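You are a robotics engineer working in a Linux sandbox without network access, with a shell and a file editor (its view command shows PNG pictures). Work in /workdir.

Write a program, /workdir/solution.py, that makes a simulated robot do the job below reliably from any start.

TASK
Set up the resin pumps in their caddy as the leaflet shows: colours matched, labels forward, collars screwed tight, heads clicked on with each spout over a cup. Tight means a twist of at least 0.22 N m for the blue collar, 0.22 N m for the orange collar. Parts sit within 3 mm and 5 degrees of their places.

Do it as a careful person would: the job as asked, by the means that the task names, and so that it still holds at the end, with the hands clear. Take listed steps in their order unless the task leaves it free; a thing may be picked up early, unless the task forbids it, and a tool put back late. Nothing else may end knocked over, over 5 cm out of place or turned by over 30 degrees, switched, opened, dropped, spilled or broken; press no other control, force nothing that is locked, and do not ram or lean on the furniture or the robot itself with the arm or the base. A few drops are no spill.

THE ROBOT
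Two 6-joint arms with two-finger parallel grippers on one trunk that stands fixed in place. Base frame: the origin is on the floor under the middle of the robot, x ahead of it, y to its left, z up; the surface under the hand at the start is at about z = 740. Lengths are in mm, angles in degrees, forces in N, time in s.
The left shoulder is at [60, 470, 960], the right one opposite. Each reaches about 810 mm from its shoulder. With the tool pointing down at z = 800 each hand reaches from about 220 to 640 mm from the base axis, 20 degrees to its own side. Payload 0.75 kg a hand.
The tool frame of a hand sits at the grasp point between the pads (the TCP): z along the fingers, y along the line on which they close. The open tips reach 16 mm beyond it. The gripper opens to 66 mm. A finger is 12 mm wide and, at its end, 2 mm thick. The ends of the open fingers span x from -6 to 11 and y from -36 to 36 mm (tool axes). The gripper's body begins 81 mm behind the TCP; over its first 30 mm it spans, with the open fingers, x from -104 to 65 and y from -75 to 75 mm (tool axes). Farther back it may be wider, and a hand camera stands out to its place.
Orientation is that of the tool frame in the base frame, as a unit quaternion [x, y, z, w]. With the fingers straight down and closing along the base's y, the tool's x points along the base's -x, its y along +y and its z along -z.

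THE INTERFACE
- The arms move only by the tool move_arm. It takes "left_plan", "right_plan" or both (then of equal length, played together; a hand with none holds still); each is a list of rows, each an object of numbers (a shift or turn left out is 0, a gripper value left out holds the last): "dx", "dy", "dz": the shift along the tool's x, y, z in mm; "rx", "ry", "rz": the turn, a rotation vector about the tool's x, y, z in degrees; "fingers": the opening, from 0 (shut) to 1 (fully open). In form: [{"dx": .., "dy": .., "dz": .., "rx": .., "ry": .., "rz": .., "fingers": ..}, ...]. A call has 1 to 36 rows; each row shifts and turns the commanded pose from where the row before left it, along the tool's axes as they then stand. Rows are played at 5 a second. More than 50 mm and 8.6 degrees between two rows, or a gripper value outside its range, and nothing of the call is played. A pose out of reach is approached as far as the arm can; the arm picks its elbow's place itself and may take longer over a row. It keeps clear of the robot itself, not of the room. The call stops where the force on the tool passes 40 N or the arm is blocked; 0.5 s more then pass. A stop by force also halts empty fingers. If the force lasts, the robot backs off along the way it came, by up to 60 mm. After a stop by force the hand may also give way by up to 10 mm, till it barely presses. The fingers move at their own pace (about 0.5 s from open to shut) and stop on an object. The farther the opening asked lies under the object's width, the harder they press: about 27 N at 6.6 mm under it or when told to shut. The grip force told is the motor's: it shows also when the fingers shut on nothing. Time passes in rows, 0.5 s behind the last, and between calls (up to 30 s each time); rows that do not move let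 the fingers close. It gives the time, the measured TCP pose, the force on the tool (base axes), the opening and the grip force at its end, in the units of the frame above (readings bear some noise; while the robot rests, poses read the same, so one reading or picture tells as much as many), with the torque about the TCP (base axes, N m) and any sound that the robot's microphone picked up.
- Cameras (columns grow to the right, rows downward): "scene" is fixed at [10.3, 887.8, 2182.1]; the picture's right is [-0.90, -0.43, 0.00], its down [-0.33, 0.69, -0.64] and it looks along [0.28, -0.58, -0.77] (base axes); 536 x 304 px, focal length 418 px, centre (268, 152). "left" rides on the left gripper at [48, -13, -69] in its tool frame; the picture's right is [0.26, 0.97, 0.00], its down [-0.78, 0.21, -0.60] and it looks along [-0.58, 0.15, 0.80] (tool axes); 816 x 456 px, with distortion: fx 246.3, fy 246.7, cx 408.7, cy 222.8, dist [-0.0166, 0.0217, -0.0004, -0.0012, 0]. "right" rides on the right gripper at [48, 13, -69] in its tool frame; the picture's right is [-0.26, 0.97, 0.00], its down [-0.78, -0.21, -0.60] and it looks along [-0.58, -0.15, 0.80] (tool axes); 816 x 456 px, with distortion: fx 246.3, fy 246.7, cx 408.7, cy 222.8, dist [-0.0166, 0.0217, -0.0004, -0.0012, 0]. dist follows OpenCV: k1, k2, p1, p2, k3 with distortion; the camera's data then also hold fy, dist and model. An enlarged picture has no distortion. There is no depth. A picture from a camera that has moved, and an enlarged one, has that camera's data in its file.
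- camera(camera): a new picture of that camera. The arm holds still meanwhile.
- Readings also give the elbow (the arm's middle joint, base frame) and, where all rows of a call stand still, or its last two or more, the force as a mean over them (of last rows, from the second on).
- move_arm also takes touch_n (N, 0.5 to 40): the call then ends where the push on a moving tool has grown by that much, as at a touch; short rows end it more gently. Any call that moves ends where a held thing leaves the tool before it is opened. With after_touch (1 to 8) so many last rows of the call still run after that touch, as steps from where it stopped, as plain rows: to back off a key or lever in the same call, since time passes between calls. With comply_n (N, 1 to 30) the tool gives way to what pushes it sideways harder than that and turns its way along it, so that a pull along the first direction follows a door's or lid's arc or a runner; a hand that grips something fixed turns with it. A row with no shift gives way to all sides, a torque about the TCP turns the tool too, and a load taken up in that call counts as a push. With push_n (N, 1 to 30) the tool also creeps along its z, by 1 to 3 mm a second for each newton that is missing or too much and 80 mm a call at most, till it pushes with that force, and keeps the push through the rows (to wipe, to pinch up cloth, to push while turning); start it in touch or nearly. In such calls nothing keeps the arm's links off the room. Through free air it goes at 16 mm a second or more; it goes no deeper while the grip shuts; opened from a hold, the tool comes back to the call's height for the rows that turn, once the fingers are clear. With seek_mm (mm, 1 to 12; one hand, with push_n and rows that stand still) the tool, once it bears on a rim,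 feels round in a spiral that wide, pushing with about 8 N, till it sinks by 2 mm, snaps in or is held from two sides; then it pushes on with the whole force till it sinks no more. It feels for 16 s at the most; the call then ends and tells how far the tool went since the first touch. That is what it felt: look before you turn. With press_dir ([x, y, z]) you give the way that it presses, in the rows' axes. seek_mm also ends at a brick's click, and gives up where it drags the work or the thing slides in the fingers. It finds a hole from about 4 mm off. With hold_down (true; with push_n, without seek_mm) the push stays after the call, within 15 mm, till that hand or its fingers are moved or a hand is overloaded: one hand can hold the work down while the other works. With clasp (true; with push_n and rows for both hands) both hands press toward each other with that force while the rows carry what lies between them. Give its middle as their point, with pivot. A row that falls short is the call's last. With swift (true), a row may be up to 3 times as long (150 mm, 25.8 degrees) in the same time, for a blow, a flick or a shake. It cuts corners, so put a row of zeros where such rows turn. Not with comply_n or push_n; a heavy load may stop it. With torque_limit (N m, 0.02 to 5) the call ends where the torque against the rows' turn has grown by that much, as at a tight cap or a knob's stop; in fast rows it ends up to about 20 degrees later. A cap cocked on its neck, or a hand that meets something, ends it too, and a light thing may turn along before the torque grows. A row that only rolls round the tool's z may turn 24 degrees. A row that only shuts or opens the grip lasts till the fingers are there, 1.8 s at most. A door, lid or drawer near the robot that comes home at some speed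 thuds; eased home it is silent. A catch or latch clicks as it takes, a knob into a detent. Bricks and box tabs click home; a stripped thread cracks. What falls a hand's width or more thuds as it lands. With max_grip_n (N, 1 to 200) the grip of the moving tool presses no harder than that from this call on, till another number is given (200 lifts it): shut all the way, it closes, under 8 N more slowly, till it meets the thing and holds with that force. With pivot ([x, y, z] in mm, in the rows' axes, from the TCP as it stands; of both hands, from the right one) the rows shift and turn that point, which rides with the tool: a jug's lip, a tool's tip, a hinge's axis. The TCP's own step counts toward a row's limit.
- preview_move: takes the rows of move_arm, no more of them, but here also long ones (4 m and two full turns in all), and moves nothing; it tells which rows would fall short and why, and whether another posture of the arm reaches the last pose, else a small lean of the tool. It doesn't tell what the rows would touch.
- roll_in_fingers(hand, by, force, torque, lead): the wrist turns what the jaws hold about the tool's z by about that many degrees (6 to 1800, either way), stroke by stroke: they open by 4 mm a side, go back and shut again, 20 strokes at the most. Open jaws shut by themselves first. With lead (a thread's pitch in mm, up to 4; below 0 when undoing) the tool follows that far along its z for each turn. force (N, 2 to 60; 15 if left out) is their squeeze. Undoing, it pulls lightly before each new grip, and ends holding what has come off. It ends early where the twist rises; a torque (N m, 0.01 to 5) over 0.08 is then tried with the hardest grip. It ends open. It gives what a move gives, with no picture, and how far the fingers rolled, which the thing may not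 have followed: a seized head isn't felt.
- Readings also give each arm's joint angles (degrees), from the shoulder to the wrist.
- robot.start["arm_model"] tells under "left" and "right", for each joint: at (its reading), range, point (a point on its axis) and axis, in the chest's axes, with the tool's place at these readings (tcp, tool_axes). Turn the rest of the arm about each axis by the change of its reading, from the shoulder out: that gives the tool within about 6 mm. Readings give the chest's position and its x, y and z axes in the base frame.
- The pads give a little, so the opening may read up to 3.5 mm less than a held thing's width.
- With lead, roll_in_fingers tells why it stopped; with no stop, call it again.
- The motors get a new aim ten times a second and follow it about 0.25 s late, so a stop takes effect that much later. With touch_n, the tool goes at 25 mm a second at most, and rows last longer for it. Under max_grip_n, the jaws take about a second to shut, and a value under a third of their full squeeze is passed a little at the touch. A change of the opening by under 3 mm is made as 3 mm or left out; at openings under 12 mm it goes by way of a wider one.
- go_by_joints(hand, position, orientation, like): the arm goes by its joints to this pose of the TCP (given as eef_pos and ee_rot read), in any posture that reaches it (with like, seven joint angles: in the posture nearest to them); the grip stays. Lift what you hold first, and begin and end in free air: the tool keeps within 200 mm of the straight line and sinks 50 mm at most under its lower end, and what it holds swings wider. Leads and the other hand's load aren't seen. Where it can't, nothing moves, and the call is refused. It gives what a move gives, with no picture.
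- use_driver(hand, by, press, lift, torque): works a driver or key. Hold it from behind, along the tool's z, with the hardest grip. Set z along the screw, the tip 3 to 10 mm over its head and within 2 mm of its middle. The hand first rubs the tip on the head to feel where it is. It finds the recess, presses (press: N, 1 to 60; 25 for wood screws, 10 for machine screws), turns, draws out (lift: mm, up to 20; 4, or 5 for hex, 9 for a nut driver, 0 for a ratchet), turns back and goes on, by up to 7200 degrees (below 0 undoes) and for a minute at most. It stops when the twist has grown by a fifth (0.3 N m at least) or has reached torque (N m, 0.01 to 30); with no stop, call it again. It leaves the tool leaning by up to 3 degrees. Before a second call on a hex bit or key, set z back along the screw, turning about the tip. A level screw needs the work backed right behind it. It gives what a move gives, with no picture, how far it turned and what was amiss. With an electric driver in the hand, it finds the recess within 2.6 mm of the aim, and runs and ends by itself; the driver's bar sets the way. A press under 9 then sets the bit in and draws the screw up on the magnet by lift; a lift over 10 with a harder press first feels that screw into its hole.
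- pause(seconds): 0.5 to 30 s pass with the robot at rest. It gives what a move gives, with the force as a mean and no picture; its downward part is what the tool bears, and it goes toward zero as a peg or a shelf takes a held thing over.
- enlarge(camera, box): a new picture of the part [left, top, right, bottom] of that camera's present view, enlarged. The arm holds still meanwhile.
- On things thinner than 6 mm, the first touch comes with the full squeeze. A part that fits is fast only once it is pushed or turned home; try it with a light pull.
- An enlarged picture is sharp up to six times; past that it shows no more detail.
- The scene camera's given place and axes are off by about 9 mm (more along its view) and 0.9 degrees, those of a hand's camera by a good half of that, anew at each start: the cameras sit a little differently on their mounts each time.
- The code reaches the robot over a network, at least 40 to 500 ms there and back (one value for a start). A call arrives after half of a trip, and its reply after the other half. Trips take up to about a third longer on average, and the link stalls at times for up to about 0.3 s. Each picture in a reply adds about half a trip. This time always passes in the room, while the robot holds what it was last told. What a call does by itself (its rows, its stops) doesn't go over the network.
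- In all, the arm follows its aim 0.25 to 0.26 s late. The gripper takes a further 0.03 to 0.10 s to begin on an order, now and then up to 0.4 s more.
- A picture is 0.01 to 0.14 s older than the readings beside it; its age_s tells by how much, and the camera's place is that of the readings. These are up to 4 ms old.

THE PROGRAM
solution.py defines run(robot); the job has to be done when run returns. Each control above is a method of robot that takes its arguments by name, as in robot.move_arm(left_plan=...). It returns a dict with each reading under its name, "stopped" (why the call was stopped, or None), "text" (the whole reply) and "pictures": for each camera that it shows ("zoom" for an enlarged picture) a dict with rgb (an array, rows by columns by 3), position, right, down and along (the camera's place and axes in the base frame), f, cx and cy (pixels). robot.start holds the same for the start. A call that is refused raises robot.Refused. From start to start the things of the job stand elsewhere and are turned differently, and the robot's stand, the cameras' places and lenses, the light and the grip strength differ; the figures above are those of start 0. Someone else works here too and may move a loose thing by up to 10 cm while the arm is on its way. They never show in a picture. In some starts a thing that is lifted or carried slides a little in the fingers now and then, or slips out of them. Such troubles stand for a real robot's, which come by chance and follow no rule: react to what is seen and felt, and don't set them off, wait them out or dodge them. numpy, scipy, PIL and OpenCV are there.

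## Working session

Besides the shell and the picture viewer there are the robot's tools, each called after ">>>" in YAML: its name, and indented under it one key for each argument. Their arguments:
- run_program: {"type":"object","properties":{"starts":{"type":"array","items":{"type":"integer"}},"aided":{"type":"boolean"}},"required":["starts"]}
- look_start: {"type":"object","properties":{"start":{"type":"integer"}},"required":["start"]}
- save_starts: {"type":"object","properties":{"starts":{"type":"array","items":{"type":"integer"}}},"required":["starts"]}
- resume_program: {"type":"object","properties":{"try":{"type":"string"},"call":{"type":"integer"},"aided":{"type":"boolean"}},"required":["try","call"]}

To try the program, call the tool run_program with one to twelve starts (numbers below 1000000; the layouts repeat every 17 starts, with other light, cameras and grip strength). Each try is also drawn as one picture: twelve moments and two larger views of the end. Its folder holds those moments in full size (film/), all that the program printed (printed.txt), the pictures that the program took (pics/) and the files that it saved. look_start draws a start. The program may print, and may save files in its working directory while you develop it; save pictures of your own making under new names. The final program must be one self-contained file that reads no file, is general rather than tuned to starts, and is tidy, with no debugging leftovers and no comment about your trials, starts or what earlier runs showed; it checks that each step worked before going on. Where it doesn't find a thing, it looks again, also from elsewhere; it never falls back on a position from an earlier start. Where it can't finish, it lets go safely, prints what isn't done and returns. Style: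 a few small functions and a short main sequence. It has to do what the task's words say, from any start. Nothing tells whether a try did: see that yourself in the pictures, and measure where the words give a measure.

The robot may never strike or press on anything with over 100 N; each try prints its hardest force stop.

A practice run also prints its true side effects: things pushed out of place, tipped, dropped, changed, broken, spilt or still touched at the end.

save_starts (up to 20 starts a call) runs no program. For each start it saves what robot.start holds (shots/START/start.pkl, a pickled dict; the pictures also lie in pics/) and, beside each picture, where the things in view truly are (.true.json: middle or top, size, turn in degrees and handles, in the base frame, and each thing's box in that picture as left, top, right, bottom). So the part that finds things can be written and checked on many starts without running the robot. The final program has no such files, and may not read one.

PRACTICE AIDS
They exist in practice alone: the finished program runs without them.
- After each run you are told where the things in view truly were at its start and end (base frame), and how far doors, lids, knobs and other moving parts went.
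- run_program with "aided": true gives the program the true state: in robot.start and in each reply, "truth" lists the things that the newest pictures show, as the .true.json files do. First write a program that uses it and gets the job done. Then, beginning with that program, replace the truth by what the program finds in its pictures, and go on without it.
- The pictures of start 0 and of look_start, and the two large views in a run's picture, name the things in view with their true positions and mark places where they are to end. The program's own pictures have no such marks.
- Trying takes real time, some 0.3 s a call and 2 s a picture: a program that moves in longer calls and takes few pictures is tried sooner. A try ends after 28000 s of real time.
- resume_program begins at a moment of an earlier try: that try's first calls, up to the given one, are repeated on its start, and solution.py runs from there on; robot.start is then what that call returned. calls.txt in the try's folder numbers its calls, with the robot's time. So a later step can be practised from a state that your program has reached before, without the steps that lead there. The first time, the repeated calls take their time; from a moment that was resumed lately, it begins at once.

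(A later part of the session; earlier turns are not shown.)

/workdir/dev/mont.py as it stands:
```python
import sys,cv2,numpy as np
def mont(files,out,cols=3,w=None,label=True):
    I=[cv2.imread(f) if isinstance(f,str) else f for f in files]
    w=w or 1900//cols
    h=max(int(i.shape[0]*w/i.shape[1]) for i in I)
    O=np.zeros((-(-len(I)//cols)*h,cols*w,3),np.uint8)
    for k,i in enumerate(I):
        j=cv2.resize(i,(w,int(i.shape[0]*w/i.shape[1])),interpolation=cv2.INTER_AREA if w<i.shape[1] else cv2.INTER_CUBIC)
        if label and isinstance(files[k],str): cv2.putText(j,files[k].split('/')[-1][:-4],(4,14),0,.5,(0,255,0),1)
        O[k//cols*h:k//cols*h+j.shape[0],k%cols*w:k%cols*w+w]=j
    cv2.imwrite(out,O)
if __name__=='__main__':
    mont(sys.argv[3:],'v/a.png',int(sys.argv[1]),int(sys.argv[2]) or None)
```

```bash
cd /workdir; cat src/c_arm.py src/d_vision.py
```

```text
# ---------------------------------------------------------------- the arms

UPPER_ARM, FOREARM, HAND = (59.55, 300.0), 300.0, 199.7
JOINT_LIMITS = np.array([[-120, -100, 6, -171, -101, -171], [120, 66, 174, 171, 122, 171]])
JOINT_PLAY = np.array([0.25, 0.65, 0.3, 0.15, 0.18, 0.33])
FULL_OPENING = 66.0
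FLANGE = turn("y", 90)


class Arm:
    """One arm, with the errors of its joint readings as unknowns of the filter.

    Each joint has a fixed offset and one that wanders with the posture, and
    shoulder, elbow and wrist sag under the weight that they hold out.
    """
    OFFSET, WANDER, SAG = [0.8, 1.0, 1.2, 2.5, 2.5, 2.5], [0.08, 0.12, 0.12, 0.2, 0.2, 0.2], [0.5] * 3

    def __init__(self, name, side):
        self.name, self.side = name, side
        self.shoulder = np.array([60.0, 470 * side, 960])
        self.block = world.enrol(self, self.OFFSET + self.WANDER + self.SAG)
        self.errors = np.zeros(15)
        right, along = np.array([0.2555 * side, 0.9668, 0]), unit(np.array([-0.5763, 0.1523 * side, 0.8029]))
        right = unit(right - along * (along @ right))
        self.mount = shift(47.7, -12.6 * side, -68.9)
        self.mount[:3, :3] = np.c_[right, np.cross(along, right), along]
        self.camera = Frame(self, self.mount, spread(4.5, 0.5))
        self.hand = Thing("hand", hand_pieces(side, FULL_OPENING))
        self.hand.put(np.eye(4), np.zeros(6))
        self.hand.parent, self.opening = self, FULL_OPENING
        self.held = self.readings = self.aim = self.grey = None
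        self.note(world.robot.start)

    def links(self, q):
        """The frames of the six joints and of the tool, at angles q or a stack of them."""
        q = np.moveaxis(q, -1, 0)
        waist = shift(*self.shoulder) @ turn("z", q[0])
        shoulder = waist @ turn("y", q[1])
        elbow = shoulder @ shift(UPPER_ARM[0], 0, UPPER_ARM[1]) @ turn("y", q[2] - 90)
        roll = elbow @ shift(FOREARM) @ turn("x", q[3])
        bend = roll @ turn("y", q[4])
        spin = bend @ turn("x", q[5])
        return waist, shoulder, elbow, roll, bend, spin, spin @ shift(HAND) @ FLANGE

    def forward(self, q):
        return self.links(q)[-1]

    def inverse(self, T, bend):
        """The joint angles for tool poses T with the wrist bent to that side (1 or -1)."""
        x, y, z = np.moveaxis(T[..., :3, 3] - HAND * T[..., :3, 2] - self.shoulder, -1, 0)
        upper, span = np.hypot(*UPPER_ARM), np.sqrt(x * x + y * y + z * z)
        with np.errstate(invalid="ignore"):
            lift = np.arccos((upper ** 2 + span ** 2 - FOREARM ** 2) / (2 * upper * span))
            fold = np.arccos((span ** 2 - upper ** 2 - FOREARM ** 2) / (2 * upper * FOREARM))
        rise = np.arctan2(z, np.hypot(x, y)) + lift
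        waist, pitch = np.degrees(np.arctan2(y, x)), np.degrees(fold - rise)
        shoulder = np.degrees(np.arctan2(*UPPER_ARM[::-1]) - rise)
        M = turn("y", -pitch) @ turn("z", -waist) @ T @ FLANGE.T
        wrist = [np.arctan2(bend * M[..., 1, 0], -bend * M[..., 2, 0]), bend * np.arccos(M[..., 0, 0].clip(-1, 1)),
                 np.arctan2(bend * M[..., 0, 1], bend * M[..., 0, 2])]
        return np.stack([waist, shoulder, pitch + 90 - shoulder, *np.degrees(wrist)], -1)

    def error_map(self, q):
        """How the unknowns make up the error of each joint reading."""
        links = self.links(q)
        lever = [(links[-1][:3, 3] - links[j][:3, 3]) @ np.cross(links[j][:3, 1], UP) for j in (1, 2, 4)]
        sag = np.zeros((6, 3))
        sag[(1, 2, 4), (0, 1, 2)] = np.divide(lever, (600, 400, HAND))
        return np.c_[np.eye(6), np.eye(6), sag]

    def joints(self):
        """The true joint angles, as far as they are known."""
        return self.readings + self.to_joints @ self.errors

    def pose(self):
        if self.true_pose is None:
            self.true_pose = self.forward(self.joints()) @ self.leftover
        return self.true_pose

    def jacobian(self):
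        J = np.zeros((6, len(world.covariance)))
        screws = [adjoint(T)[:, axis] for T, axis in zip(self.links(self.joints()), (5, 4, 4, 3, 4, 3))]
        J[:, self.block] = np.transpose(screws) @ self.to_joints
        return J

    def nudge(self, step):
        self.errors, self.true_pose = self.errors + step, None

    def note(self, reply):
        """Takes in the readings of a reply."""
        angles = np.delete(reply[self.name + "_joint angles"], 2) * np.array([-self.side, 1, 1] + [-self.side, 1, -self.side])
        if self.readings is not None:
            self.let_wander(norm(angles - self.readings))
        self.readings, self.to_joints = angles, self.error_map(angles)
        self.force = np.array(reply[self.name + "_force"])
        if abs(reply[self.name + "_gripper_width"] - self.opening) > 0.3:
            self.opening = reply[self.name + "_gripper_width"]
            self.hand.shape(hand_pieces(self.side, self.opening))
        T = shift(*reply[self.name + "_eef_pos"])
        T[:3, :3] = Rotation.from_quat(reply[self.name + "_ee_rot"]).as_matrix()
        self.note_pose(T)

    def note_pose(self, T):
        self.leftover, self.true_pose = inv(self.forward(self.readings)) @ T, None

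    def let_wander(self, travel):
        keep, P = np.exp(-travel / 90), world.covariance
        rows = np.arange(6, 12) + self.block.start
        P[rows, :] *= keep
        P[:, rows] *= keep
        P[rows, rows] += (1 - keep ** 2) * np.square(self.WANDER)
        self.errors[6:12] *= keep

    def other(self):
        return next(arm for arm in world.arms if arm is not self)


def command(name, **arguments):
    """Calls a control of the robot and takes in its readings."""
    try:
        reply = getattr(world.robot, name)(**arguments)
    except world.robot.Refused as refusal:
        raise Trouble(f"{name} was refused: {refusal}") from None
    for arm in world.arms:
        arm.note(reply)
    return reply


def rows_through(poses, mm, degrees):
    """Rows for move_arm that lead along the poses in steps no longer than given."""
    steps = np.array([untwist(inv(A) @ B) for A, B in zip(poses, poses[1:])])
    time = np.r_[0, np.cumsum(np.maximum(norm(steps[:, :3], axis=1) / mm, norm(steps[:, 3:], axis=1) / degrees) + 1e-6)]
    marks = np.interp(np.linspace(0, time[-1], int(time[-1]) + 2), time, np.arange(len(poses)))
    stops = [poses[k] @ twist(steps[k] * (mark - k)) for mark in marks for k in [min(int(mark), len(steps) - 1)]]
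    return [dict(zip(("dx", "dy", "dz", "rx", "ry", "rz"), untwist(inv(A) @ B).tolist()))
            for A, B in zip(stops, stops[1:])]


def follow(arm, path, mm=35, degrees=8, opening=None, **options):
    """Moves through these joint angles, leading each joint by its play; gives why it stopped."""
    start = arm.joints()
    lead = np.zeros(6) if arm.aim is None else np.clip(arm.aim - arm.readings, -JOINT_PLAY, JOINT_PLAY)
    aims, reached = [arm.readings + lead], start
    for q in path:
        moves = np.abs(q - reached) > 0.1
        lead, reached = np.where(moves, np.sign(q - reached) * JOINT_PLAY, lead), np.where(moves, q, reached)
        aims.append(reached - start + arm.readings + lead - (arm.error_map(q) - arm.to_joints) @ arm.errors)
    rows = rows_through(arm.forward(np.array(aims)), mm, degrees)
    if opening is not None:
        rows[0]["fingers"] = float(np.clip(opening / FULL_OPENING, 0, 1))
    for first in range(0, len(rows), 36):
        stopped = command("move_arm", **{arm.name + "_plan": rows[first:first + 36]}, **options)["stopped"]
        if stopped:
            break
    arm.aim = None if stopped else aims[-1]
    return stopped


def straight_path(arm, start, goal):
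    """The joint angles that take the tool straight from joint angles start to pose goal."""
    T = arm.forward(start)
    way = untwist(inv(T) @ goal)
    count = int(norm(way[:3]) / 5 + norm(way[3:]) / 3) + 1
    path = arm.inverse(np.array([T @ twist(way * (k + 1) / count) for k in range(count)]), np.sign(start[4]))
    smooth = np.abs(np.diff(np.vstack([start, path]), axis=0)).max() < 30
    if not (smooth and np.all((path > JOINT_LIMITS[0] - 3) & (path < JOINT_LIMITS[1] + 3))):
        raise Trouble(f"the {arm.name} arm cannot go straight there")
    return path


def slide(arm, goal, mm=15, **options):
    """Moves the tool straight to a pose; gives why it stopped on the way, if it did."""
    return follow(arm, straight_path(arm, arm.joints(), goal @ inv(arm.leftover)), mm, 6, **options)


def settle(arm, goal, tolerance, point=(0, 0, 0), tries=6):
    """Corrects the pose till this point of the tool is where goal puts it."""
    for _ in range(tries):
        miss = norm(carry(arm.pose(), point) - carry(goal, point))
        if miss < tolerance and norm(untwist(inv(goal) @ arm.pose())[3:]) < tolerance:
            return
        if slide(arm, goal):
            raise Trouble(f"the {arm.name} hand ran into something")


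def set_fingers(arm, opening, **options):
    rows = [{"fingers": float(np.clip(opening / FULL_OPENING, 0, 1))}, {}]
    command("move_arm", **{arm.name + "_plan": rows}, **options)


# ---------------------------------------------------------------- pictures

# Weights on the logarithms of red, green and blue that grow towards the inside of each colour.
EDGE_WEIGHTS = {"blue": (-1, 0, 1), "orange": (1.6, -1.6, 0), "yellow": (-0.5, 1.5, -1), "wood": (1, 0, -1),
                "white": (0.25, 0.25, 0.25), "dark": (-0.25, -0.25, -0.25), "hole": (-0.25, -0.25, -0.25),
                "finger": (-0.25, -0.25, -0.25)}
GOOD_FIT = 0.55


def ramp(value, low, high):
    return np.clip((value - low) / (high - low), 0, 1)


class Picture:
    """A pinhole picture from a hand camera, kept as logarithms less those of the table's grey."""

    def __init__(self, arm, logs, f, centre, turned=np.eye(4)):
        self.arm, self.logs, self.f, self.centre, self.turned = arm, logs, f, np.array(centre), turned
        self.size = np.array(logs.shape[1::-1])

    def pose(self):
        return self.arm.camera.pose() @ self.turned

    def eye(self):
        return self.pose()[:3, 3]

    def pixels(self, points):
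        local = carry(inv(self.pose()), points)
        return local[:, :2] / np.maximum(local[:, 2:], 5) * self.f + self.centre

    def rays(self, pixels):
        return unit(np.c_[(pixels - self.centre) / self.f, np.ones(len(pixels))]) @ self.pose()[:3, :3].T

    def holds(self, pixels):
        return np.all((pixels > 3) & (pixels < self.size - 4), axis=-1)

    def grid(self, step=1):
        return np.stack(np.meshgrid(*(np.arange(0, n, step) + 0.5 for n in self.size)), -1)

    def sample(self, pixels):
        x, y = np.moveaxis(pixels - 0.5, -1, 0).astype(np.float32)
        return cv2.remap(self.logs, x, y, cv2.INTER_LINEAR, borderMode=cv2.BORDER_REPLICATE)

    def towards(self, spot, pitch, size):
        """A small picture aimed at a spot, with this many mm a pixel there, and where it is valid."""
        local = carry(inv(self.pose()), spot)[0]
        view = Picture(self.arm, np.zeros((size, size)), norm(local) / pitch, (size / 2, size / 2), aligning(UP, local))
        pixels = self.pixels(self.eye() + 100 * view.rays(view.grid(0.5).reshape(-1, 2) - 0.25))
        pixels = pixels.reshape(2 * size, 2 * size, 2)
        view.logs = cv2.resize(self.sample(pixels), (size, size), interpolation=cv2.INTER_AREA)
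        return view, self.holds(pixels[::2, ::2])


def share(logs, colour):
    """How surely pixels show this colour, from 0 to 1."""
    red, yellow, light = logs[..., 0] - logs[..., 1], logs[..., 1] - logs[..., 2], logs.mean(-1)
    dull = ramp(np.abs(red) + np.abs(yellow), 0.42, 0.3)
    if colour == "blue":
        return ramp(-red - yellow, 0.25, 0.45)
    if colour == "orange":
        return ramp(red, 0.43, 0.6)
    if colour == "yellow":
        return ramp(yellow - 2 * red, 0.3, 0.55)
    if colour == "wood":
        return ramp(red + yellow, 0.33, 0.48) * ramp(red, 0.6, 0.45) * ramp(red, 0.08, 0.16)
    if colour == "dark":
        return dull * ramp(light, -0.45, -0.75)
    if colour == "cream":
        return dull * ramp(yellow, 0.03, 0.09) * ramp(light, -1.3, -0.9)
    if colour == "paper":
        return ramp(np.abs(red) + np.abs(yellow) + np.maximum(light, 0) / 2, 0.06, 0.16)
    return dull * ramp(light, -0.5, -0.2)


def logarithms(rgb):
    return np.log(cv2.GaussianBlur(rgb.astype(np.float32), (0, 0), 0.8) + 10)


def table_grey(picture):
    """The commonest dull and light colour over the work area."""
    pixels = picture.grid(4)
    spots = on_level(picture.eye(), picture.rays(pixels.reshape(-1, 2)), TABLE)
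    logs = cv2.blur(picture.sample(pixels), (3, 3)).reshape(-1, 3)[in_work_area(spots)]
    logs = logs[(np.ptp(logs, axis=1) < 0.33) & (logs.mean(1) > np.percentile(logs.mean(1), 90) - 0.6)]
    tints = np.diff(logs)
    tree = cKDTree(tints)
    commonest = tints[tree.query_ball_point(tints, 0.025, return_length=True).argmax()]
    return np.median(logs[tree.query_ball_point(commonest, 0.04)], axis=0)


def on_level(origin, rays, height):
    return origin + rays * (height - origin[2]) / np.minimum(rays[:, 2:], -1e-3)


def in_work_area(points):
    return np.all((points[..., :2] > WORK_AREA[0]) & (points[..., :2] < WORK_AREA[1]), axis=-1)


def photograph(arm, points):
    """An enlarged picture from this hand's camera that takes in these points, as far as it can."""
    view = world.robot.start["pictures"][arm.name]
    whole = Picture(arm, view["rgb"], view["f"], (view["cx"], view["cy"]))
    pixels = whole.pixels(points).clip(0, whole.size)
    zoom = np.clip(((np.ptp(pixels, axis=0) + 16) / whole.size).max(), 1 / 6, 1)
    corner = ((pixels.min(0) + pixels.max(0) - zoom * whole.size) / 2).clip(0, (1 - zoom) * whole.size)
    frame = np.r_[corner, corner + zoom * whole.size].round().astype(int).tolist()
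    data = world.robot.enlarge(camera=arm.name, box=frame)["pictures"]["zoom"]
    place = shift(*data["position"])
    place[:3, :3] = Rotation.from_matrix(np.c_[data["right"], data["down"], data["along"]]).as_matrix()
    arm.note_pose(place @ inv(arm.mount))
    picture = Picture(arm, logarithms(data["rgb"]), data["f"], (data["cx"], data["cy"]))
    if arm.grey is None:
        arm.grey = table_grey(picture)
    picture.logs -= arm.grey
    return picture


def cast(origin, rays, bodies):
    """For each ray: how far it is to the first piece of the (thing, pose) pairs, and that piece's colour."""
    depth, colour = np.full(len(rays), np.inf), np.full(len(rays), "", "U6")
    for thing, T in bodies:
        start, ways = carry(inv(T), origin)[0], rays @ T[:3, :3]
        near = np.flatnonzero(passes(start, ways, thing))
        for piece in thing.pieces if len(near) else ():
            chosen = near[passes(start, ways[near], piece)]
            slope = ways[chosen] @ piece.planes[:, :3].T + 1e-12
            meet = -(piece.planes[:, :3] @ start + piece.planes[:, 3]) / slope
            enter, leave = np.where(slope < 0, meet, 0).max(1), np.where(slope > 0, meet, np.inf).min(1)
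            hit = (enter < leave) & (enter > 0) & (enter < depth[chosen])
            depth[chosen[hit]], colour[chosen[hit]] = enter[hit], piece.colour
    return depth, colour


def passes(start, ways, body):
    """Which rays go through the ball around a thing or piece."""
    offset = body.centre - start
    return np.maximum(ways @ offset, 0) ** 2 > offset @ offset - body.radius ** 2


def posed(things):
    return [(thing, thing.pose()) for thing in things]


# ---------------------------------------------------------------- fitting a model to edges

def outline(picture, thing, T):
    """Samples along the outline of each piece: points of the thing, pixels, normals and colours."""
    hulls = []
    for piece in thing.pieces:
        pixels = picture.pixels(carry(T, piece.corners))
        ring = cv2.convexHull(pixels.astype(np.float32), returnPoints=False)[:, 0]
        edges = pixels[np.roll(ring, -1)] - pixels[ring]
        if piece.colour != "robot":
            hulls.append((piece, ring, edges, np.r_[0, np.cumsum(norm(edges, axis=1) + 1e-9)]))
    step = max(3, sum(hull[3][-1] for hull in hulls) / 700)
    points, normals, colours = [], [], []
    for piece, ring, edges, way in hulls:
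        index, part = np.divmod(np.interp(np.arange(step / 2, way[-1], step), way, np.arange(len(way))), 1)
        index, part = index.astype(int), part[:, None]
        points.append(piece.corners[ring[index]] * (1 - part) + piece.corners[np.roll(ring, -1)[index]] * part)
        normals.append(unit(edges[index, ::-1] * (1, -1)))
        colours += [piece.colour] * len(index)
    points = np.vstack(points)
    return points, picture.pixels(carry(T, points)), np.vstack(normals), np.array(colours)


def visible_outline(picture, thing, T, others):
    """The samples that show as an edge, the colours beyond them, and their share of all such samples."""
    points, pixels, normals, colours = outline(picture, thing, T)
    eye, distance = picture.eye(), norm(carry(T, points) - picture.eye(), axis=1)
    inward, outward = picture.rays(pixels - 1.2 * normals), picture.rays(pixels + 2.5 * normals)
    (inner, inside), (outer, beyond) = cast(eye, inward, [(thing, T)]), cast(eye, outward, [(thing, T)])
    edge = (inside == colours) & (beyond != colours) & (beyond != "robot") & (outer > distance - 1.5)
    shown = edge & picture.holds(pixels)
    for offset in (-5, 0, 5):
        chosen = np.flatnonzero(shown)
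        depth, colour = cast(eye, picture.rays(pixels[chosen] + offset * normals[chosen]), others)
        alike = (colour == colours[chosen]) & (depth < outer[chosen]) & (offset > 0)
        shown[chosen[alike | (depth < np.minimum(distance, inner)[chosen] - 2)]] = False
    return points[shown], pixels[shown], normals[shown], colours[shown], beyond[shown], shown.sum() / max(edge.sum(), 1)


def nearest_edges(picture, pixels, normals, colours, beyond, reach):
    """Along each normal: how far off the best edge of the right kind lies, and how strong it is."""
    offsets = np.arange(-reach - 2, reach + 2.1, 0.5)
    profile = picture.sample(pixels[:, None] + offsets[:, None] * normals[:, None])
    offsets, drop = offsets[3:-3], profile[:, :-6] - profile[:, 6:]
    inner, outer = (np.array([EDGE_WEIGHTS.get(c, (0, 0, 0)) for c in names]) for names in (colours, beyond))
    score = np.einsum("ntc,nc->nt", drop, inner)
    holes, plain = colours == "hole", ~inner.any(1)
    score[holes] = np.maximum(score, -np.einsum("ntc,nc->nt", drop, outer))[holes]
    score[plain] = (np.abs(drop.mean(2)) + 2 * np.abs(drop[..., 0] - drop[..., 2]))[plain]
    best = (score * np.exp(-0.5 * (offsets / reach) ** 2)).argmax(1)
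    slope = norm(np.exp(profile[:, :-6]) - np.exp(profile[:, 6:]), axis=2) + 1e-9
    slope *= np.abs(offsets - offsets[best, None]) <= 1.6
    weight = np.maximum(slope - 0.6 * slope.max(1, keepdims=True), 0)
    return weight @ offsets / weight.sum(1), score[np.arange(len(best)), best]


def edge_slopes(picture, T, points, normals):
    """How far each sample moves along its normal with a twist of the thing."""
    relative = inv(picture.pose()) @ T
    local = carry(relative, points)
    by_shift = np.c_[normals, -(normals * local[:, :2]).sum(1) / local[:, 2]] * picture.f / local[:, 2:]
    by_shift = by_shift @ relative[:3, :3]
    return np.c_[by_shift, np.radians(np.cross(points, by_shift))]


class Fit:
    """A thing's pose as the edges of one picture give it, starting from a guess with that covariance."""

    def __init__(self, picture, thing, guess, covariance):
        self.picture, self.thing, self.T, self.quality, self.seen = picture, thing, guess, 0.0, 0.0
        others, prior = posed(world.solids(thing)), inv(covariance + np.diag(spread(0.01, 0.01)))
        depth = max(carry(inv(picture.pose()) @ guess, thing.centre)[0, 2], 30)
        blur, reach = max(0.7, 0.25 * picture.f / depth), None
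        for _ in range(8):
            points, pixels, normals, *colours, self.seen = visible_outline(picture, thing, self.T, others)
            if len(points) < 20:
                self.quality = self.seen = 0.0
                return
            if reach is None:
                J = edge_slopes(picture, self.T, points, normals)
                reach = np.clip(2.5 * np.sqrt(((J @ covariance) * J).sum(1).mean()), 4 * blur, 36)
            offset, strength = nearest_edges(picture, pixels, normals, *colours, reach)
            edges, trust = pixels + offset[:, None] * normals, ramp(strength, 0.03, 0.15)
            for step in range(4):
                misfit = ((picture.pixels(carry(self.T, points)) - edges) * normals).sum(1)
                J, scale = edge_slopes(picture, self.T, points, normals), max(blur, reach / (1.5 + step))
                weight = trust / (1 + (misfit / scale) ** 2) ** 2 * min(1, 40 / len(points)) / scale ** 2
                pull = (J.T * weight) @ misfit + prior @ untwist(inv(guess) @ self.T)
                change = -np.linalg.solve((J.T * weight) @ J + prior, pull)
                self.T = self.T @ twist(change)
            misfit = misfit + J @ change
            if reach <= 3 * blur:
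                break
            reach = max(3 * blur, reach * 0.62)
        self.quality = np.mean(trust / (1 + (misfit / (1.5 * blur)) ** 4))
        Q, self.slopes = np.linalg.qr(J * np.sqrt(weight)[:, None])
        self.misfit, self.relative = Q.T @ (misfit * np.sqrt(weight)), inv(picture.pose()) @ self.T
        self.noise = np.eye(6) + self.slopes @ np.diag(spread(0.15, 0.1) ** 2) @ self.slopes.T

    def residual(self):
        change = untwist(inv(self.picture.pose() @ self.relative) @ self.thing.pose())
        return self.misfit + self.slopes @ change, self.slopes @ relative_jacobian(self.picture, self.thing)

    def surprise(self):
        """How badly the fit agrees with what is believed: about 6 if it does."""
        misfit, H = self.residual()
        return misfit @ np.linalg.solve(H @ world.covariance @ H.T + self.noise, misfit)


def relative_jacobian(picture, thing):
    return adjoint(inv(thing.pose())) @ (thing.jacobian() - picture.arm.camera.jacobian())


def fit_expected(picture, thing, slack=1.0):
    H = relative_jacobian(picture, thing)
    return Fit(picture, thing, thing.pose(), H @ world.covariance @ H.T + np.diag(spread(slack, slack) ** 2))


def track(picture, thing):
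    """Refines what is believed by a thing that shows where it is expected; tells whether it does."""
    fit = fit_expected(picture, thing, 0.5)
    if fit.quality < GOOD_FIT or fit.seen < 0.2 or fit.surprise() > 40:
        return False
    world.fuse(fit.residual, fit.noise)
    return True
```

```bash
cd /workdir; cat src/e_find.py src/f_plan.py src/z_main.py
```

```text
# ---------------------------------------------------------------- finding things

# For each kind: the turn about its z after which it looks the same (0 if round),
# and the ways in which it may lie, as turns about its y and x.
SYMMETRY = {"caddy": 360, "leaflet": 360, "rack": 360, "board": 180,
            "bottle": 90, "pump": 0, "collar": 0, "head": 360, "cup": 0}
LIES = {"bottle": [(0, 0), (90, 0), (62, 0)], "cup": [(0, 0), (83, 0), (180, 0)], "pump": [(95, 0)],
        "collar": [(0, 0), (22, 0), (180, 0), (90, 0)], "head": [(9, 0), (0, 180), (0, 95), (0, -95)]}
FLAT = np.array([25, 25, 0.3, 0.05, 0.05, 10])


def shows(thing):
    """The colours by which a thing is recognised, the most telling first."""
    colours = [piece.colour for piece in thing.pieces if piece.colour not in ("hole", "tube")]
    return sorted(set(colours), key=lambda colour: (colour in ("dark", "white"), colours.index(colour)))


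def evidence(picture, valid, thing, distance, step=1):
    """For each pixel and colour of the thing: 1 for it, -1 against it, 0 if other things tell."""
    pixels = picture.grid(step)
    logs, others = picture.sample(pixels), posed(world.solids(thing))
    depth, colour = (a.reshape(pixels.shape[:2]) for a in cast(picture.eye(), picture.rays(pixels.reshape(-1, 2)), others))
    blind = ~valid | (depth < distance) | np.isin(colour, ("paper", "finger", "robot"))
    if thing.kind in ("bottle", "rack", "board"):
        blind |= sum(share(logs, other) for other in ("blue", "orange", "yellow")) > 0.4
    layers = []
    for wanted in shows(thing):
        taken = np.isin(colour, (wanted, "cream") if wanted in COLOURS else wanted)
        votes = 2 * share(logs, wanted) - 1
        votes[cv2.dilate(np.uint8(taken), np.ones((5, 5))) > 0] = 0
        layers.append(votes * ~cv2.dilate(np.uint8(blind), np.ones((3, 3))).astype(bool))
    return np.float32(np.dstack(layers))


def likely_spots(picture, thing, near=None):
    """Places on the table where the thing's colour shows and nothing known explains it."""
    pixels, eye = picture.grid(4), picture.eye()
    level = TABLE + min(thing.centre[2], 40)
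    spots = on_level(eye, picture.rays(pixels.reshape(-1, 2)), level).reshape(*pixels.shape[:2], 3)
    distance = norm(spots - eye, axis=2)
    wanted = in_work_area(spots) & (distance < 800)
    if near is not None:
        wanted &= norm(spots - near, axis=2) < 110 + thing.radius
    votes = evidence(picture, wanted, thing, distance - 60, 4)[..., 0]
    chosen = cv2.medianBlur(votes, 3) > 0.2
    spots, areas, found = spots[chosen], (4 * distance[chosen] / picture.f) ** 2, []
    while len(found) < 6 and areas.sum() > 0:
        trials = spots[areas > 0][::np.count_nonzero(areas) // 150 + 1]
        weights = areas * (norm(trials[:, None] - spots, axis=2) < thing.radius)
        weights = weights[weights.sum(1).argmax()]
        if weights.sum() < min(0.1 * thing.radius ** 2, 300):
            break
        found.append(weights @ spots / weights.sum())
        areas = areas * (norm(spots - found[-1], axis=1) > 0.9 * thing.radius)
    return found


def stencil(view, thing, T):
    """The thing's colours in this view with a rim of opposite sign, cut to size, and the cut's corner."""
    colours, canvas = shows(thing), np.zeros(view.size[::-1], np.uint8)
    ends = np.cumsum([len(piece.corners) for piece in thing.pieces])
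    pixels = np.split(np.int32(16 * (view.pixels(carry(T, thing.corners)) - 0.5).clip(-500, 500)), ends[:-1])
    eye = carry(inv(T), view.eye())[0]
    for piece, corners in zip(thing.pieces, pixels):
        if piece.colour in colours:
            cv2.fillConvexPoly(canvas, cv2.convexHull(corners), colours.index(piece.colour) + 1, shift=4)
        elif piece.colour == "hole" and thing.kind != "head" and (eye[2] - piece.centre[2]) * (piece.centre[2] - 1) > 0:
            cv2.fillConvexPoly(canvas, cv2.convexHull(corners), 9, shift=4)
    x, y, width, height = cv2.boundingRect(cv2.dilate(canvas, np.ones((7, 7))))
    canvas, layers = canvas[y:y + height, x:x + width], []
    for index in range(len(colours)):
        inside = np.uint8(canvas == index + 1)
        rim = cv2.dilate(inside, np.ones((7, 7))) * (canvas != index + 1) * (canvas != 9)
        layers.append(inside / max(inside.sum(), 1) * 0.6 - rim / max(rim.sum(), 1) * 0.4)
    return np.float32(np.dstack(layers)) / len(colours), (x, y)


def lies(thing):
    """The thing turned every way in which it may lie, its middle at the origin, and that middle's height."""
    for number, (pitch, roll) in enumerate(LIES.get(thing.kind, [(0, 0)])):
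        R = turn("y", pitch) @ turn("x", roll) @ shift(*-thing.centre)
        period = 360 if pitch % 180 else SYMMETRY[thing.kind]
        for yaw in range(0, period or 1, 30 if thing.kind == "collar" else 10):
            yield number, turn("z", yaw) @ R, TABLE + 4 * (thing.kind in LIES) - carry(R, thing.corners)[:, 2].min()


def guesses(picture, thing, spot):
    """For each way of lying, the poses near a spot that match the colours best: (score, pose)."""
    view, valid = picture.towards(spot, thing.radius / 26, 104)
    eye = view.eye()
    votes, found = evidence(view, valid, thing, norm(spot - eye) - min(thing.radius, 30)), []
    for number, R, height in lies(thing):
        middle = on_level(eye, unit(spot - eye)[None], height)
        kernel, corner = stencil(view, thing, shift(*middle[0]) @ R)
        _, score, _, place = cv2.minMaxLoc(cv2.matchTemplate(votes, kernel, cv2.TM_CCORR))
        middle = on_level(eye, view.rays(view.centre + [np.subtract(place, corner)]), height)
        found.append((score, number, shift(*middle[0]) @ R))
    best = []
    for score, number, T in sorted(found, key=lambda guess: -guess[0]):
        rivals = [other for _, kind, other in best if kind == number]
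        if len(rivals) < 2 and all(abs(wrap(yaw_of(T @ inv(other)))) > 35 for other in rivals):
            best.append((score, number, T))
    return [(score, T) for score, _, T in best]


def match(picture, thing, T):
    """How well the colours agree with this pose, from -1 to 1, and how much of it they can tell."""
    middle = carry(T, thing.centre)[0]
    view, valid = picture.towards(middle, thing.radius / 36, 96)
    votes = evidence(view, valid, thing, norm(middle - view.eye()) - min(thing.radius, 30))
    kernel, (x, y) = stencil(view, thing, T)
    votes = votes[y:y + kernel.shape[0], x:x + kernel.shape[1]]
    told = (np.abs(kernel) * (votes != 0)).sum()
    return (kernel * votes).sum() / (told + 0.05), told


def discover(picture, thing, near=None):
    """The best fit of the thing anywhere in the picture, or near a point; None if none is convincing."""
    found = [guess for spot in likely_spots(picture, thing, near) for guess in guesses(picture, thing, spot)]
    found.sort(key=lambda guess: -guess[0])
    size = thing.radius / 12
    doubt = np.diag(spread(2 + size, 7 if thing.kind in LIES else 3) ** 2)
    best, most = None, 0.5
    for score, T in found[:6]:
        if score > max(0.25, found[0][0] - 0.25):
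            fit = Fit(picture, thing, Fit(picture, thing, T, doubt).T, doubt / 2)
            agreement, told = match(picture, thing, fit.T)
            fit.merit = fit.quality * agreement * min(1, 0.5 + fit.seen, 0.5 + told)
            if fit.merit > most and fit.quality > GOOD_FIT and plausible(thing, fit.T):
                best, most = fit, fit.merit
    return best


def plausible(thing, T):
    """Whether a thing at T would rest on the table or something low, as far as heights are known."""
    return abs(carry(T, thing.corners)[:, 2].min() - TABLE - 5) < 30


def likeness(thing, T, wanted):
    """Of the poses that look the same as T, the one turned most like wanted."""
    relative, period = inv(T) @ wanted, SYMMETRY[thing.kind]
    angle = np.degrees(np.arctan2(relative[1, 0] - relative[0, 1], relative[0, 0] + relative[1, 1]))
    return T @ turn("z", period * round(angle / period) if period else angle)


def adopt(fit):
    """Believes a discovered fit: as a refinement if it agrees with what was believed, else afresh."""
    picture, thing = fit.picture, fit.thing
    if thing.known:
        again = Fit(picture, thing, likeness(thing, fit.T, thing.pose()), np.diag(spread(1, 1) ** 2))
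        if again.quality > GOOD_FIT and again.surprise() < 40:
            return world.fuse(again.residual, again.noise)
    if thing.kind in LIES:
        thing.put(fit.T, spread(15, 15))
    else:
        thing.put(shift(*fit.T[:2, 3], TABLE) @ turn("z", yaw_of(fit.T)), FLAT)
    thing.labels[:] = 0
    world.fuse(fit.residual, fit.noise)


# ---------------------------------------------------------------- reach and clearance

@functools.cache
def hand_balls(side, opening):
    """Balls (x, y, z, radius) that cover a hand: fine on the fingertips, coarse elsewhere."""
    balls = []
    for piece in hand_pieces(side, opening):
        gap, radius = (7, 0.5) if piece.colour == "finger" else (24, 8)
        balls += [(*point, radius) for point in piece.skin(gap)]
    return np.array(balls)


class Room:
    """What one arm has to keep clear of, leaving out the things named."""

    def __init__(self, arm, *without):
        self.arm = arm
        things = world.solids(arm.hand, arm.held, *without)
        elbow, wrist = (T[:3, 3] for T in arm.other().links(arm.other().joints())[2:4])
        clouds = [carry(thing.pose(), thing.cloud) for thing in things] + [np.linspace(elbow, wrist, 20)]
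        self.tree = cKDTree(np.vstack(clouds), balanced_tree=False, compact_nodes=False)

    def gaps(self, points, radii=0.0, limit=40.0):
        """The least clearance, up to limit, of each stack of balls."""
        near = self.tree.query(points, distance_upper_bound=limit + np.max(radii))[0]
        walls = np.minimum(points[..., 2] - TABLE, 720 - np.abs(points[..., 1]))
        return np.minimum((np.minimum(near, walls) - radii).min(-1), limit)

    def clearance(self, q, opening, load=None, limit=40.0):
        """The clearance of the arm, and of a load given as points in the tool frame, at each q."""
        links, balls = self.arm.links(q), hand_balls(self.arm.side, round(opening))
        if load is not None:
            balls = np.vstack([balls, np.c_[load, np.ones(len(load))]])
        forearm = carry(links[2], np.linspace((0, 0, 0), (FOREARM, 0, 0), 7))
        return np.minimum(self.gaps(carry(links[-1], balls[:, :3]), balls[:, 3], limit), self.gaps(forearm, 45, limit))


def load_points(thing, in_hand):
    return carry(in_hand, thing.cloud[::len(thing.cloud) // 150 + 1]) if thing else None


def strain(q):
    """How awkward a posture is for fine work: 0 at ease, infinite where it will not do."""
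    room = np.minimum(q - JOINT_LIMITS[0], JOINT_LIMITS[1] - q).min(-1)
    bend = np.abs(q[..., 4])
    cost = ramp(room, 25, 0) * 2 + ramp(bend, 35, 12) * 2 + ramp(q[..., 2], 55, 22) * 2 + ramp(np.abs(q[..., 3]), 60, 170)
    return np.where((room > 0) & (bend > 12) & (q[..., 2] > 22), cost, np.inf)


def travel(a, b):
    return norm((a - b) * (1, 1, 1, 0.7, 0.7, 0.5), axis=-1)


def postures(arm, *stages):
    """For stacks of poses that follow each other closely: the best joint angles of each, and their strain."""
    q = np.array([[arm.inverse(T, bend) for T in stages] for bend in (1, -1)])
    cost = strain(q).max(1)
    cost[np.abs(np.diff(q, axis=1)).max((1, 3), initial=0) > 60] = np.inf
    best, each = cost.argmin(0), np.arange(cost.shape[1])
    return np.swapaxes(q[best, :, each], 0, 1), cost[best, each]


def route(arm, goal, opening):
    """Joint angles that lead clear of everything to goal, rising on the way where that is needed."""
    start, room = arm.joints(), Room(arm)
    load = load_points(arm.held, arm.held and arm.held.local)
    ends = room.clearance(np.array([start, goal]), opening, load, 25)
    raised = [np.array([0, -lift, 0.3 * lift, 0, 0, 0]) for lift in (0, 6, 14, 26, 42)]
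    vias = sorted(([start + a, goal + b] for a in raised for b in raised),
                  key=lambda via: travel(via[0], start) + travel(via[1], goal))
    scatter = np.random.default_rng(0).normal(size=(60, 2, 6)) * (12, 12, 15, 25, 25, 25)
    for via in vias + list(np.array([start, goal]) + raised[3] + scatter):
        stops = np.vstack([start, np.clip(via, *JOINT_LIMITS), goal])
        path = np.vstack([np.linspace(a, b, int(travel(a, b) / 1.5) + 2)[1:] for a, b in zip(stops, stops[1:])])
        need = np.minimum(np.minimum(ends[0] + travel(path, start) - 4, ends[1] + travel(path, goal) - 4), 22)
        if all(np.all(room.clearance(path[k::5], opening, load, 25) >= need[k::5]) for k in range(min(5, len(path)))):
            return path
    raise Trouble(f"no clear way for the {arm.name} arm")


def go(arm, goal, opening=None):
    """Moves to these joint angles; the fingers keep their grip, or take this opening on the way."""
    path = route(arm, goal, max(arm.opening, opening or 0))
    stopped = follow(arm, path, *((28, 6.5) if arm.held else (40, 8.2)), opening=opening)
    if stopped or travel(arm.joints(), goal) > 12:
        raise Trouble(f"the {arm.name} arm did not get there: {stopped}")


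def park(arm):
    goal = arm.inverse(shift(270, 480 * arm.side, 1000) @ turn("y", 180), 1)
    if travel(arm.joints(), goal) > 10:
        go(arm, goal)


def viewpoint(arm, target, distance, slant=30, unlike=(), thing=None):
    """A posture that shows target from about this distance and slant, unlike the directions named."""
    heading, tilt, roll, far = combos(range(0, 360, 20), (3, 18, 32, 46, 60, 72), range(0, 360, 30), (1, 1.3, 1.7, 2.3))
    sight = shift(*target) @ turn("z", heading) @ turn("y", 180 - tilt) @ turn("z", roll) @ shift(z=-distance * far)
    (q,), cost = postures(arm, sight @ turn("x", -22) @ inv(arm.camera.local))
    cost = cost / 2 + np.abs(tilt - slant) / 15 + (far - 1) * 3 + travel(q, arm.joints()) / 70
    for direction in unlike:
        cost += 4 * ramp(angle_between(sight[:, :3, 2], direction), 50, 0)
    room, load = Room(arm), load_points(arm.held, arm.held and arm.held.local)
    marks = carry(thing.pose(), thing.cloud[::len(thing.cloud) // 30 + 1]) if thing else np.array([target])
    others = posed(world.solids(thing, arm.held, arm.hand))
    order = [k for k in np.argsort(cost) if np.isfinite(cost[k])][:400]
    best, least = None, np.inf
    for k in order:
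        if cost[k] < least and room.clearance(q[k], FULL_OPENING, load) > 25:
            eye = sight[k, :3, 3]
            hidden = np.mean(cast(eye, unit(marks - eye), others)[0] < norm(marks - eye, axis=1) - 8)
            if cost[k] + 6 * hidden < least:
                best, least = k, cost[k] + 6 * hidden
    if best is None:
        raise Trouble(f"the {arm.name} camera cannot get a view")
    return q[best]


def furnish(robot):
    """Sets up the arms and the things to be found."""
    world.begin(robot)
    world.arms += [Arm("left", 1), Arm("right", -1)]
    world.things += [Thing("caddy", caddy_pieces()), Thing("leaflet", leaflet_pieces()),
                     Thing("rack", rack_pieces()), Thing("board", board_pieces())]
    for colour in COLOURS:
        world.things += [Thing("bottle", bottle_pieces()), Thing("pump", pump_pieces(colour), colour),
                         Thing("collar", collar_pieces(colour), colour), Thing("head", head_pieces(colour), colour),
                         Thing("cup", cup_pieces())]


def run(robot):
    furnish(robot)
```

```bash
cd /workdir; cat dev/hook.py dev/off.py dev/m_survey.py dev/s1.py
```

```text
# ======================= development hooks (not part of the final program)
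import pickle, time, traceback, sys
np.set_printoptions(precision=1, suppress=True, linewidth=200)
DEV = dict(log=open("log.txt", "w"), n=0, truth={}, t0=time.time(), time=0, calls=0)
def log(*a):
    print(f"[{DEV['calls']} t{DEV['time']:.0f}]", *a, file=DEV["log"], flush=True)
def snapshot():
    out = []
    for f in world.frames:
        d = {k: v for k, v in f.__dict__.items() if k in ("local", "known", "colour", "kind", "errors", "readings", "to_joints", "leftover", "opening", "grey", "labels", "name")}
        d["parent"] = world.frames.index(f.parent) if getattr(f, "parent", None) else None
        d["held"] = world.frames.index(f.held) if getattr(f, "held", None) else None
        out.append(d)
    return dict(frames=out, P=world.covariance.astype(np.float64), truth=dict(DEV["truth"]))
class Spy:
    def __init__(s, robot):
        s.robot, s.start, s.Refused = robot, robot.start, robot.Refused
        s.keep(robot.start)
    def keep(s, r):
        ts = r.get("truth") or []
        for name in {t["name"] for t in ts}:
            new = [t for t in ts if t["name"] == name]
            if name == "dosing cup" and len(new) == 1:
                old = DEV["truth"].get(name, [])
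                new += sorted(old, key=lambda t: -norm(np.subtract(t["centre"], new[0]["centre"])))[:len(old) > 1 or (len(old) == 1 and norm(np.subtract(old[0]["centre"], new[0]["centre"])) > 30)]
            DEV["truth"][name] = new
    def __getattr__(s, name):
        def call(**k):
            r = getattr(s.robot, name)(**k)
            DEV["calls"] += 1; DEV["time"] = r.get("time", DEV["time"]); s.keep(r); DEV["reply"] = r
            if name != "enlarge":
                h = k.get("hand") or ("left" if "left_plan" in k else "right")
                extra = r["text"].split("\ntime")[0][:400].replace("\n", " | ") if (r.get("stopped") or name != "move_arm" or "push_n" in k or "short" in r["text"] or "sound" in r["text"]) else ""
                log("   ", name, h, len(k.get(h + "_plan", ())), {a: b for a, b in k.items() if "plan" not in a}, r[h + "_eef_pos"], "F", r[h + "_force"], "w", r[h + "_gripper_width"], r.get("sound", ""), extra)
            return r
        return call
_photograph = photograph
def photograph(arm, points):
    p = _photograph(arm, points); DEV["n"] += 1; p.n = DEV["n"]
    d = DEV["reply"]["pictures"]["zoom"]
    pickle.dump(dict(snapshot(), jpg=cv2.imencode(".jpg", np.ascontiguousarray(d["rgb"][..., ::-1]), [cv2.IMWRITE_JPEG_QUALITY, 96, cv2.IMWRITE_JPEG_SAMPLING_FACTOR, cv2.IMWRITE_JPEG_SAMPLING_FACTOR_444])[1], f=p.f, centre=p.centre, arm=arm.name, call=DEV["calls"]), open(f"p{p.n:03d}.pkl", "wb"))
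    log("PIC", p.n, arm.name, "f", round(p.f))
    return p
TRUE_NAME = {"caddy": "pump caddy", "rack": "pump board", "board": "bottle board", "leaflet": "leaflet", "cup": "dosing cup", "blue bottle": "square resin bottle", "orange bottle": "square hardener bottle", "blue head": "blue pump head", "orange head": "orange pump head"}
def truth_error(thing, T=None):
    T = thing.pose() if T is None else T
    names = ["square resin bottle", "square hardener bottle"] if str(thing) == "bottle" else [TRUE_NAME.get(str(thing), str(thing))]
    ts = [t for n in names for t in DEV["truth"].get(n, [])]
    if not ts: return ""
    m = carry(T, thing.centre)[0]; t = min(ts, key=lambda t: norm(m - t["centre"]))
    return f"err {m - t['centre']} tilt {angle_between(T[:3, 2], UP):.0f}/{t['tilt']} yaw {yaw_of(T):.0f}/{t['yaw']:.0f}"
_fuse = World.fuse
def fuse(self, residual, noise):
    fit = getattr(residual, "__self__", None)
    if fit is None: return _fuse(self, residual, noise)
    s = fit.surprise(); _fuse(self, residual, noise)
    if fit.thing.kind != "hand": log("  fused", fit.thing, f"q {fit.quality:.2f} seen {fit.seen:.2f} chi {s:.0f}", truth_error(fit.thing))
World.fuse = fuse
_run = run
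def run(robot):
    try: _run(Spy(robot))
    except Exception:
        log(traceback.format_exc()); print(traceback.format_exc()[-900:])
    pickle.dump(snapshot(), open("end.pkl", "wb"))
    log("real", round(time.time() - DEV["t0"]), "cpu", round(time.process_time()))
"""offline access to the program: from off import *"""
import glob,pickle,os,sys,time
for f in sorted(glob.glob('/workdir/src/*.py')): exec(compile(open(f).read(),f,'exec'))
sys.path.insert(0,'/workdir/dev')
from mont import mont
np.set_printoptions(precision=1,suppress=True,linewidth=200)
class Fake:
    Refused=KeyError
    def __init__(s,n=0): s.start=pickle.load(open(f'/workdir/shots/{n}/start.pkl','rb'))
furnish(Fake())
def restore(d):
    for f,v in zip(world.frames,d['frames']):
        v=dict(v);p,h=v.pop('parent'),v.pop('held');f.__dict__.update(v)
        if isinstance(f,Arm): f.held=world.frames[h] if h else None;f.true_pose=None
        else: f.parent=world.frames[p] if p is not None else None
    world.covariance=d['P'].copy()
def pic(run,n,state=True):
    d=pickle.load(open(glob.glob(f'/workdir/runs/{run}')[0]+f'/p{n:03d}.pkl','rb'))
    arm=[a for a in world.arms if a.name==d['arm']][0]
    if state: restore(d)
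    else:
        for a in world.arms:
            v=[f for f in d['frames'] if f.get('name')==a.name][0];a.let_wander(norm(v['readings']-a.readings))
            for k in('readings','to_joints','leftover','opening','grey'): setattr(a,k,v[k])
            a.true_pose=None
    for a in world.arms: a.hand.shape(hand_pieces(a.side,a.opening))
    im=cv2.imdecode(d['jpg'],1);p=Picture(arm,logarithms(im[...,::-1])-arm.grey,d['f'],d['centre']);p.im=im;p.truth=d['truth'];p.n=n;return p
def draw(p,items=None,im=None,col=(0,255,0)):
    im=p.im.copy() if im is None else im
    for t,T in items or posed(world.solids()):
        for u in visible_outline(p,t,T,posed(world.solids(t)))[1]: cv2.circle(im,(int(u[0]),int(u[1])),1,col,-1)
    cv2.putText(im,str(p.n),(5,25),0,.9,(0,0,255),2);return im

def run(robot):
    furnish(robot)
    left, right = world.arms
    park(left)
    for arm, spots in ((right, [(540, -70, 330, 25), (540, -70, 260, 45), (430, -330, 330, 15), (590, -330, 330, 30), (450, -500, 330, 15), (600, -500, 330, 30), (720, -60, 420, 45), (250, -100, 330, 10)]),
                       (left, [(540, -70, 330, 25), (540, -70, 260, 45), (450, 130, 360, 15), (620, 130, 360, 30), (450, 320, 360, 15), (620, 320, 360, 30)])):
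        for x, y, d, s in spots:
            target = np.array([x, y, TABLE + 10])
            go(arm, viewpoint(arm, target, d, s), FULL_OPENING)
            photograph(arm, target + combos((-130, 130), (-130, 130), (0,)).T)
        park(arm)
from off import *
exec(open('/workdir/dev/hook.py').read().split('TRUE_NAME =')[1].split('_fuse =')[0].join(['TRUE_NAME =','']));DEV={}
def survey(s,verbose=True,kinds=None):
    furnish(Fake());run=f'01[01]_start{s}';ims=[];out=[]
    for n in (1,2,9,10,3,4,5,6,7,11,12,13,14):
        p=pic(run,n,False);DEV['truth']=p.truth
        ok=track(p,p.arm.hand) if n>2 and n!=9 and n!=10 else None
        if n in(1,9):
            f=max((Fit(p,p.arm.hand,p.arm.hand.pose()@shift(x,y),np.diag(spread(3,.4)**2)) for x in(-6,0,6) for y in(-6,0,6)),key=lambda f:f.quality)
            world.fuse(f.residual,f.noise);out.append(f'hand {f.quality:.2f}')
        for t in world.things:
            if t.kind=='pump' or (kinds and t.kind not in kinds): continue
            if t.known:
                if p.holds(p.pixels(t.middle()))[0]:
                    if not track(p,t) and t.kind=='caddy' and n in(2,9,10):
                        f=discover(p,t)
                        if f: adopt(f)
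                        else: out.append(f'{n} lost caddy')
            elif t.kind=='caddy' or n not in(1,2,9,10):
                t0=time.time();f=discover(p,t)
                if f:
                    adopt(f);t.first=f'{n} m{f.merit:.2f} q{f.quality:.2f}'
                    if t.kind=='rack':
                        for u in world.things:
                            if u.kind=='pump': u.put(t.pose()@shift(*RACK_HOLE[u.colour]),spread(1,1),t)
        ims.append(draw(p))
    bad=[]
    for t in world.things:
        e=truth_error(t) if t.known else 'MISSING'
        line=f'{str(t):14s} {getattr(t,"first",""):16s} {e}'
        if verbose: print(line)
        elif t.known and e:
            v=np.array(e.split('[')[1].split(']')[0].split(),float);a,b=e.split('tilt ')[1].split()[0].split('/')
            if norm(v)>7 or abs(float(a)-float(b))>8: bad.append(line)
        elif not t.known and not (kinds and t.kind not in kinds): bad.append(str(t)+' MISSING')
    print(s,out,*bad,sep=' | ');return ims
if __name__=='__main__':
    S=[int(a) for a in sys.argv[1:]]
    for s in S:
        t=time.time();ims=survey(s,len(S)==1)
    print(time.time()-t)
    mont(ims,'/workdir/v/a.png',4,480)
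```

```bash
cd /workdir; cat dev/mont.py; cd dev; python3 s1.py 22
```

```text
import sys,cv2,numpy as np
def mont(files,out,cols=3,w=None,label=True):
    I=[cv2.imread(f) if isinstance(f,str) else f for f in files]
    w=w or 1900//cols
    h=max(int(i.shape[0]*w/i.shape[1]) for i in I)
    O=np.zeros((-(-len(I)//cols)*h,cols*w,3),np.uint8)
    for k,i in enumerate(I):
        j=cv2.resize(i,(w,int(i.shape[0]*w/i.shape[1])),interpolation=cv2.INTER_AREA if w<i.shape[1] else cv2.INTER_CUBIC)
        if label and isinstance(files[k],str): cv2.putText(j,files[k].split('/')[-1][:-4],(4,14),0,.5,(0,255,0),1)
        O[k//cols*h:k//cols*h+j.shape[0],k%cols*w:k%cols*w+w]=j
    cv2.imwrite(out,O)
if __name__=='__main__':
    mont(sys.argv[3:],'v/a.png',int(sys.argv[1]),int(sys.argv[2]) or None)
caddy          11 m0.51 q0.86   err [-11.9  -7.2   0.2] tilt 0/0 yaw -91/-90
leaflet                         MISSING
rack           3 m0.64 q0.84    err [-4.4  2.7 -0. ] tilt 0/0 yaw -88/-88
board          13 m0.71 q0.95   err [-6.9 -4.6 -0.3] tilt 0/0 yaw 108/-71
bottle         7 m0.58 q0.84    err [-9.6 -7.1  5.5] tilt 88/90 yaw 28/-8
blue pump                       err [-4.2  3.2 -0.1] tilt 0/0 yaw -88/-88
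blue collar    3 m0.65 q0.92    err [-4.1  3.6 -0.7] tilt 0/0 yaw 0/-35
blue head      3 m0.73 q0.92    err [-4.4  2.5  0.3] tilt 90/90 yaw -5/174
cup            7 m0.53 q0.93    err [ -6.4  19.7 -11.5] tilt 79/0 yaw 110/45
bottle         11 m0.56 q0.99   err [-4.8 -4.7 -1.1] tilt 0/0 yaw 62/-117
orange pump                     err [-4.8  3.2 -0.1] tilt 0/0 yaw -88/-88
orange collar  3 m0.82 q0.98    err [-3.6  2.9  0.1] tilt 18/19 yaw -28/21
orange head    5 m0.58 q0.92    err [-3.2  2.9 -4.4] tilt 180/180 yaw 23/-67
cup            11 m0.74 q0.94   err [ -5.5 -10.1  -5.1] tilt 1/0 yaw -3/45
22 | ['hand 0.97', 'hand 1.00']
14.038789510726929
```

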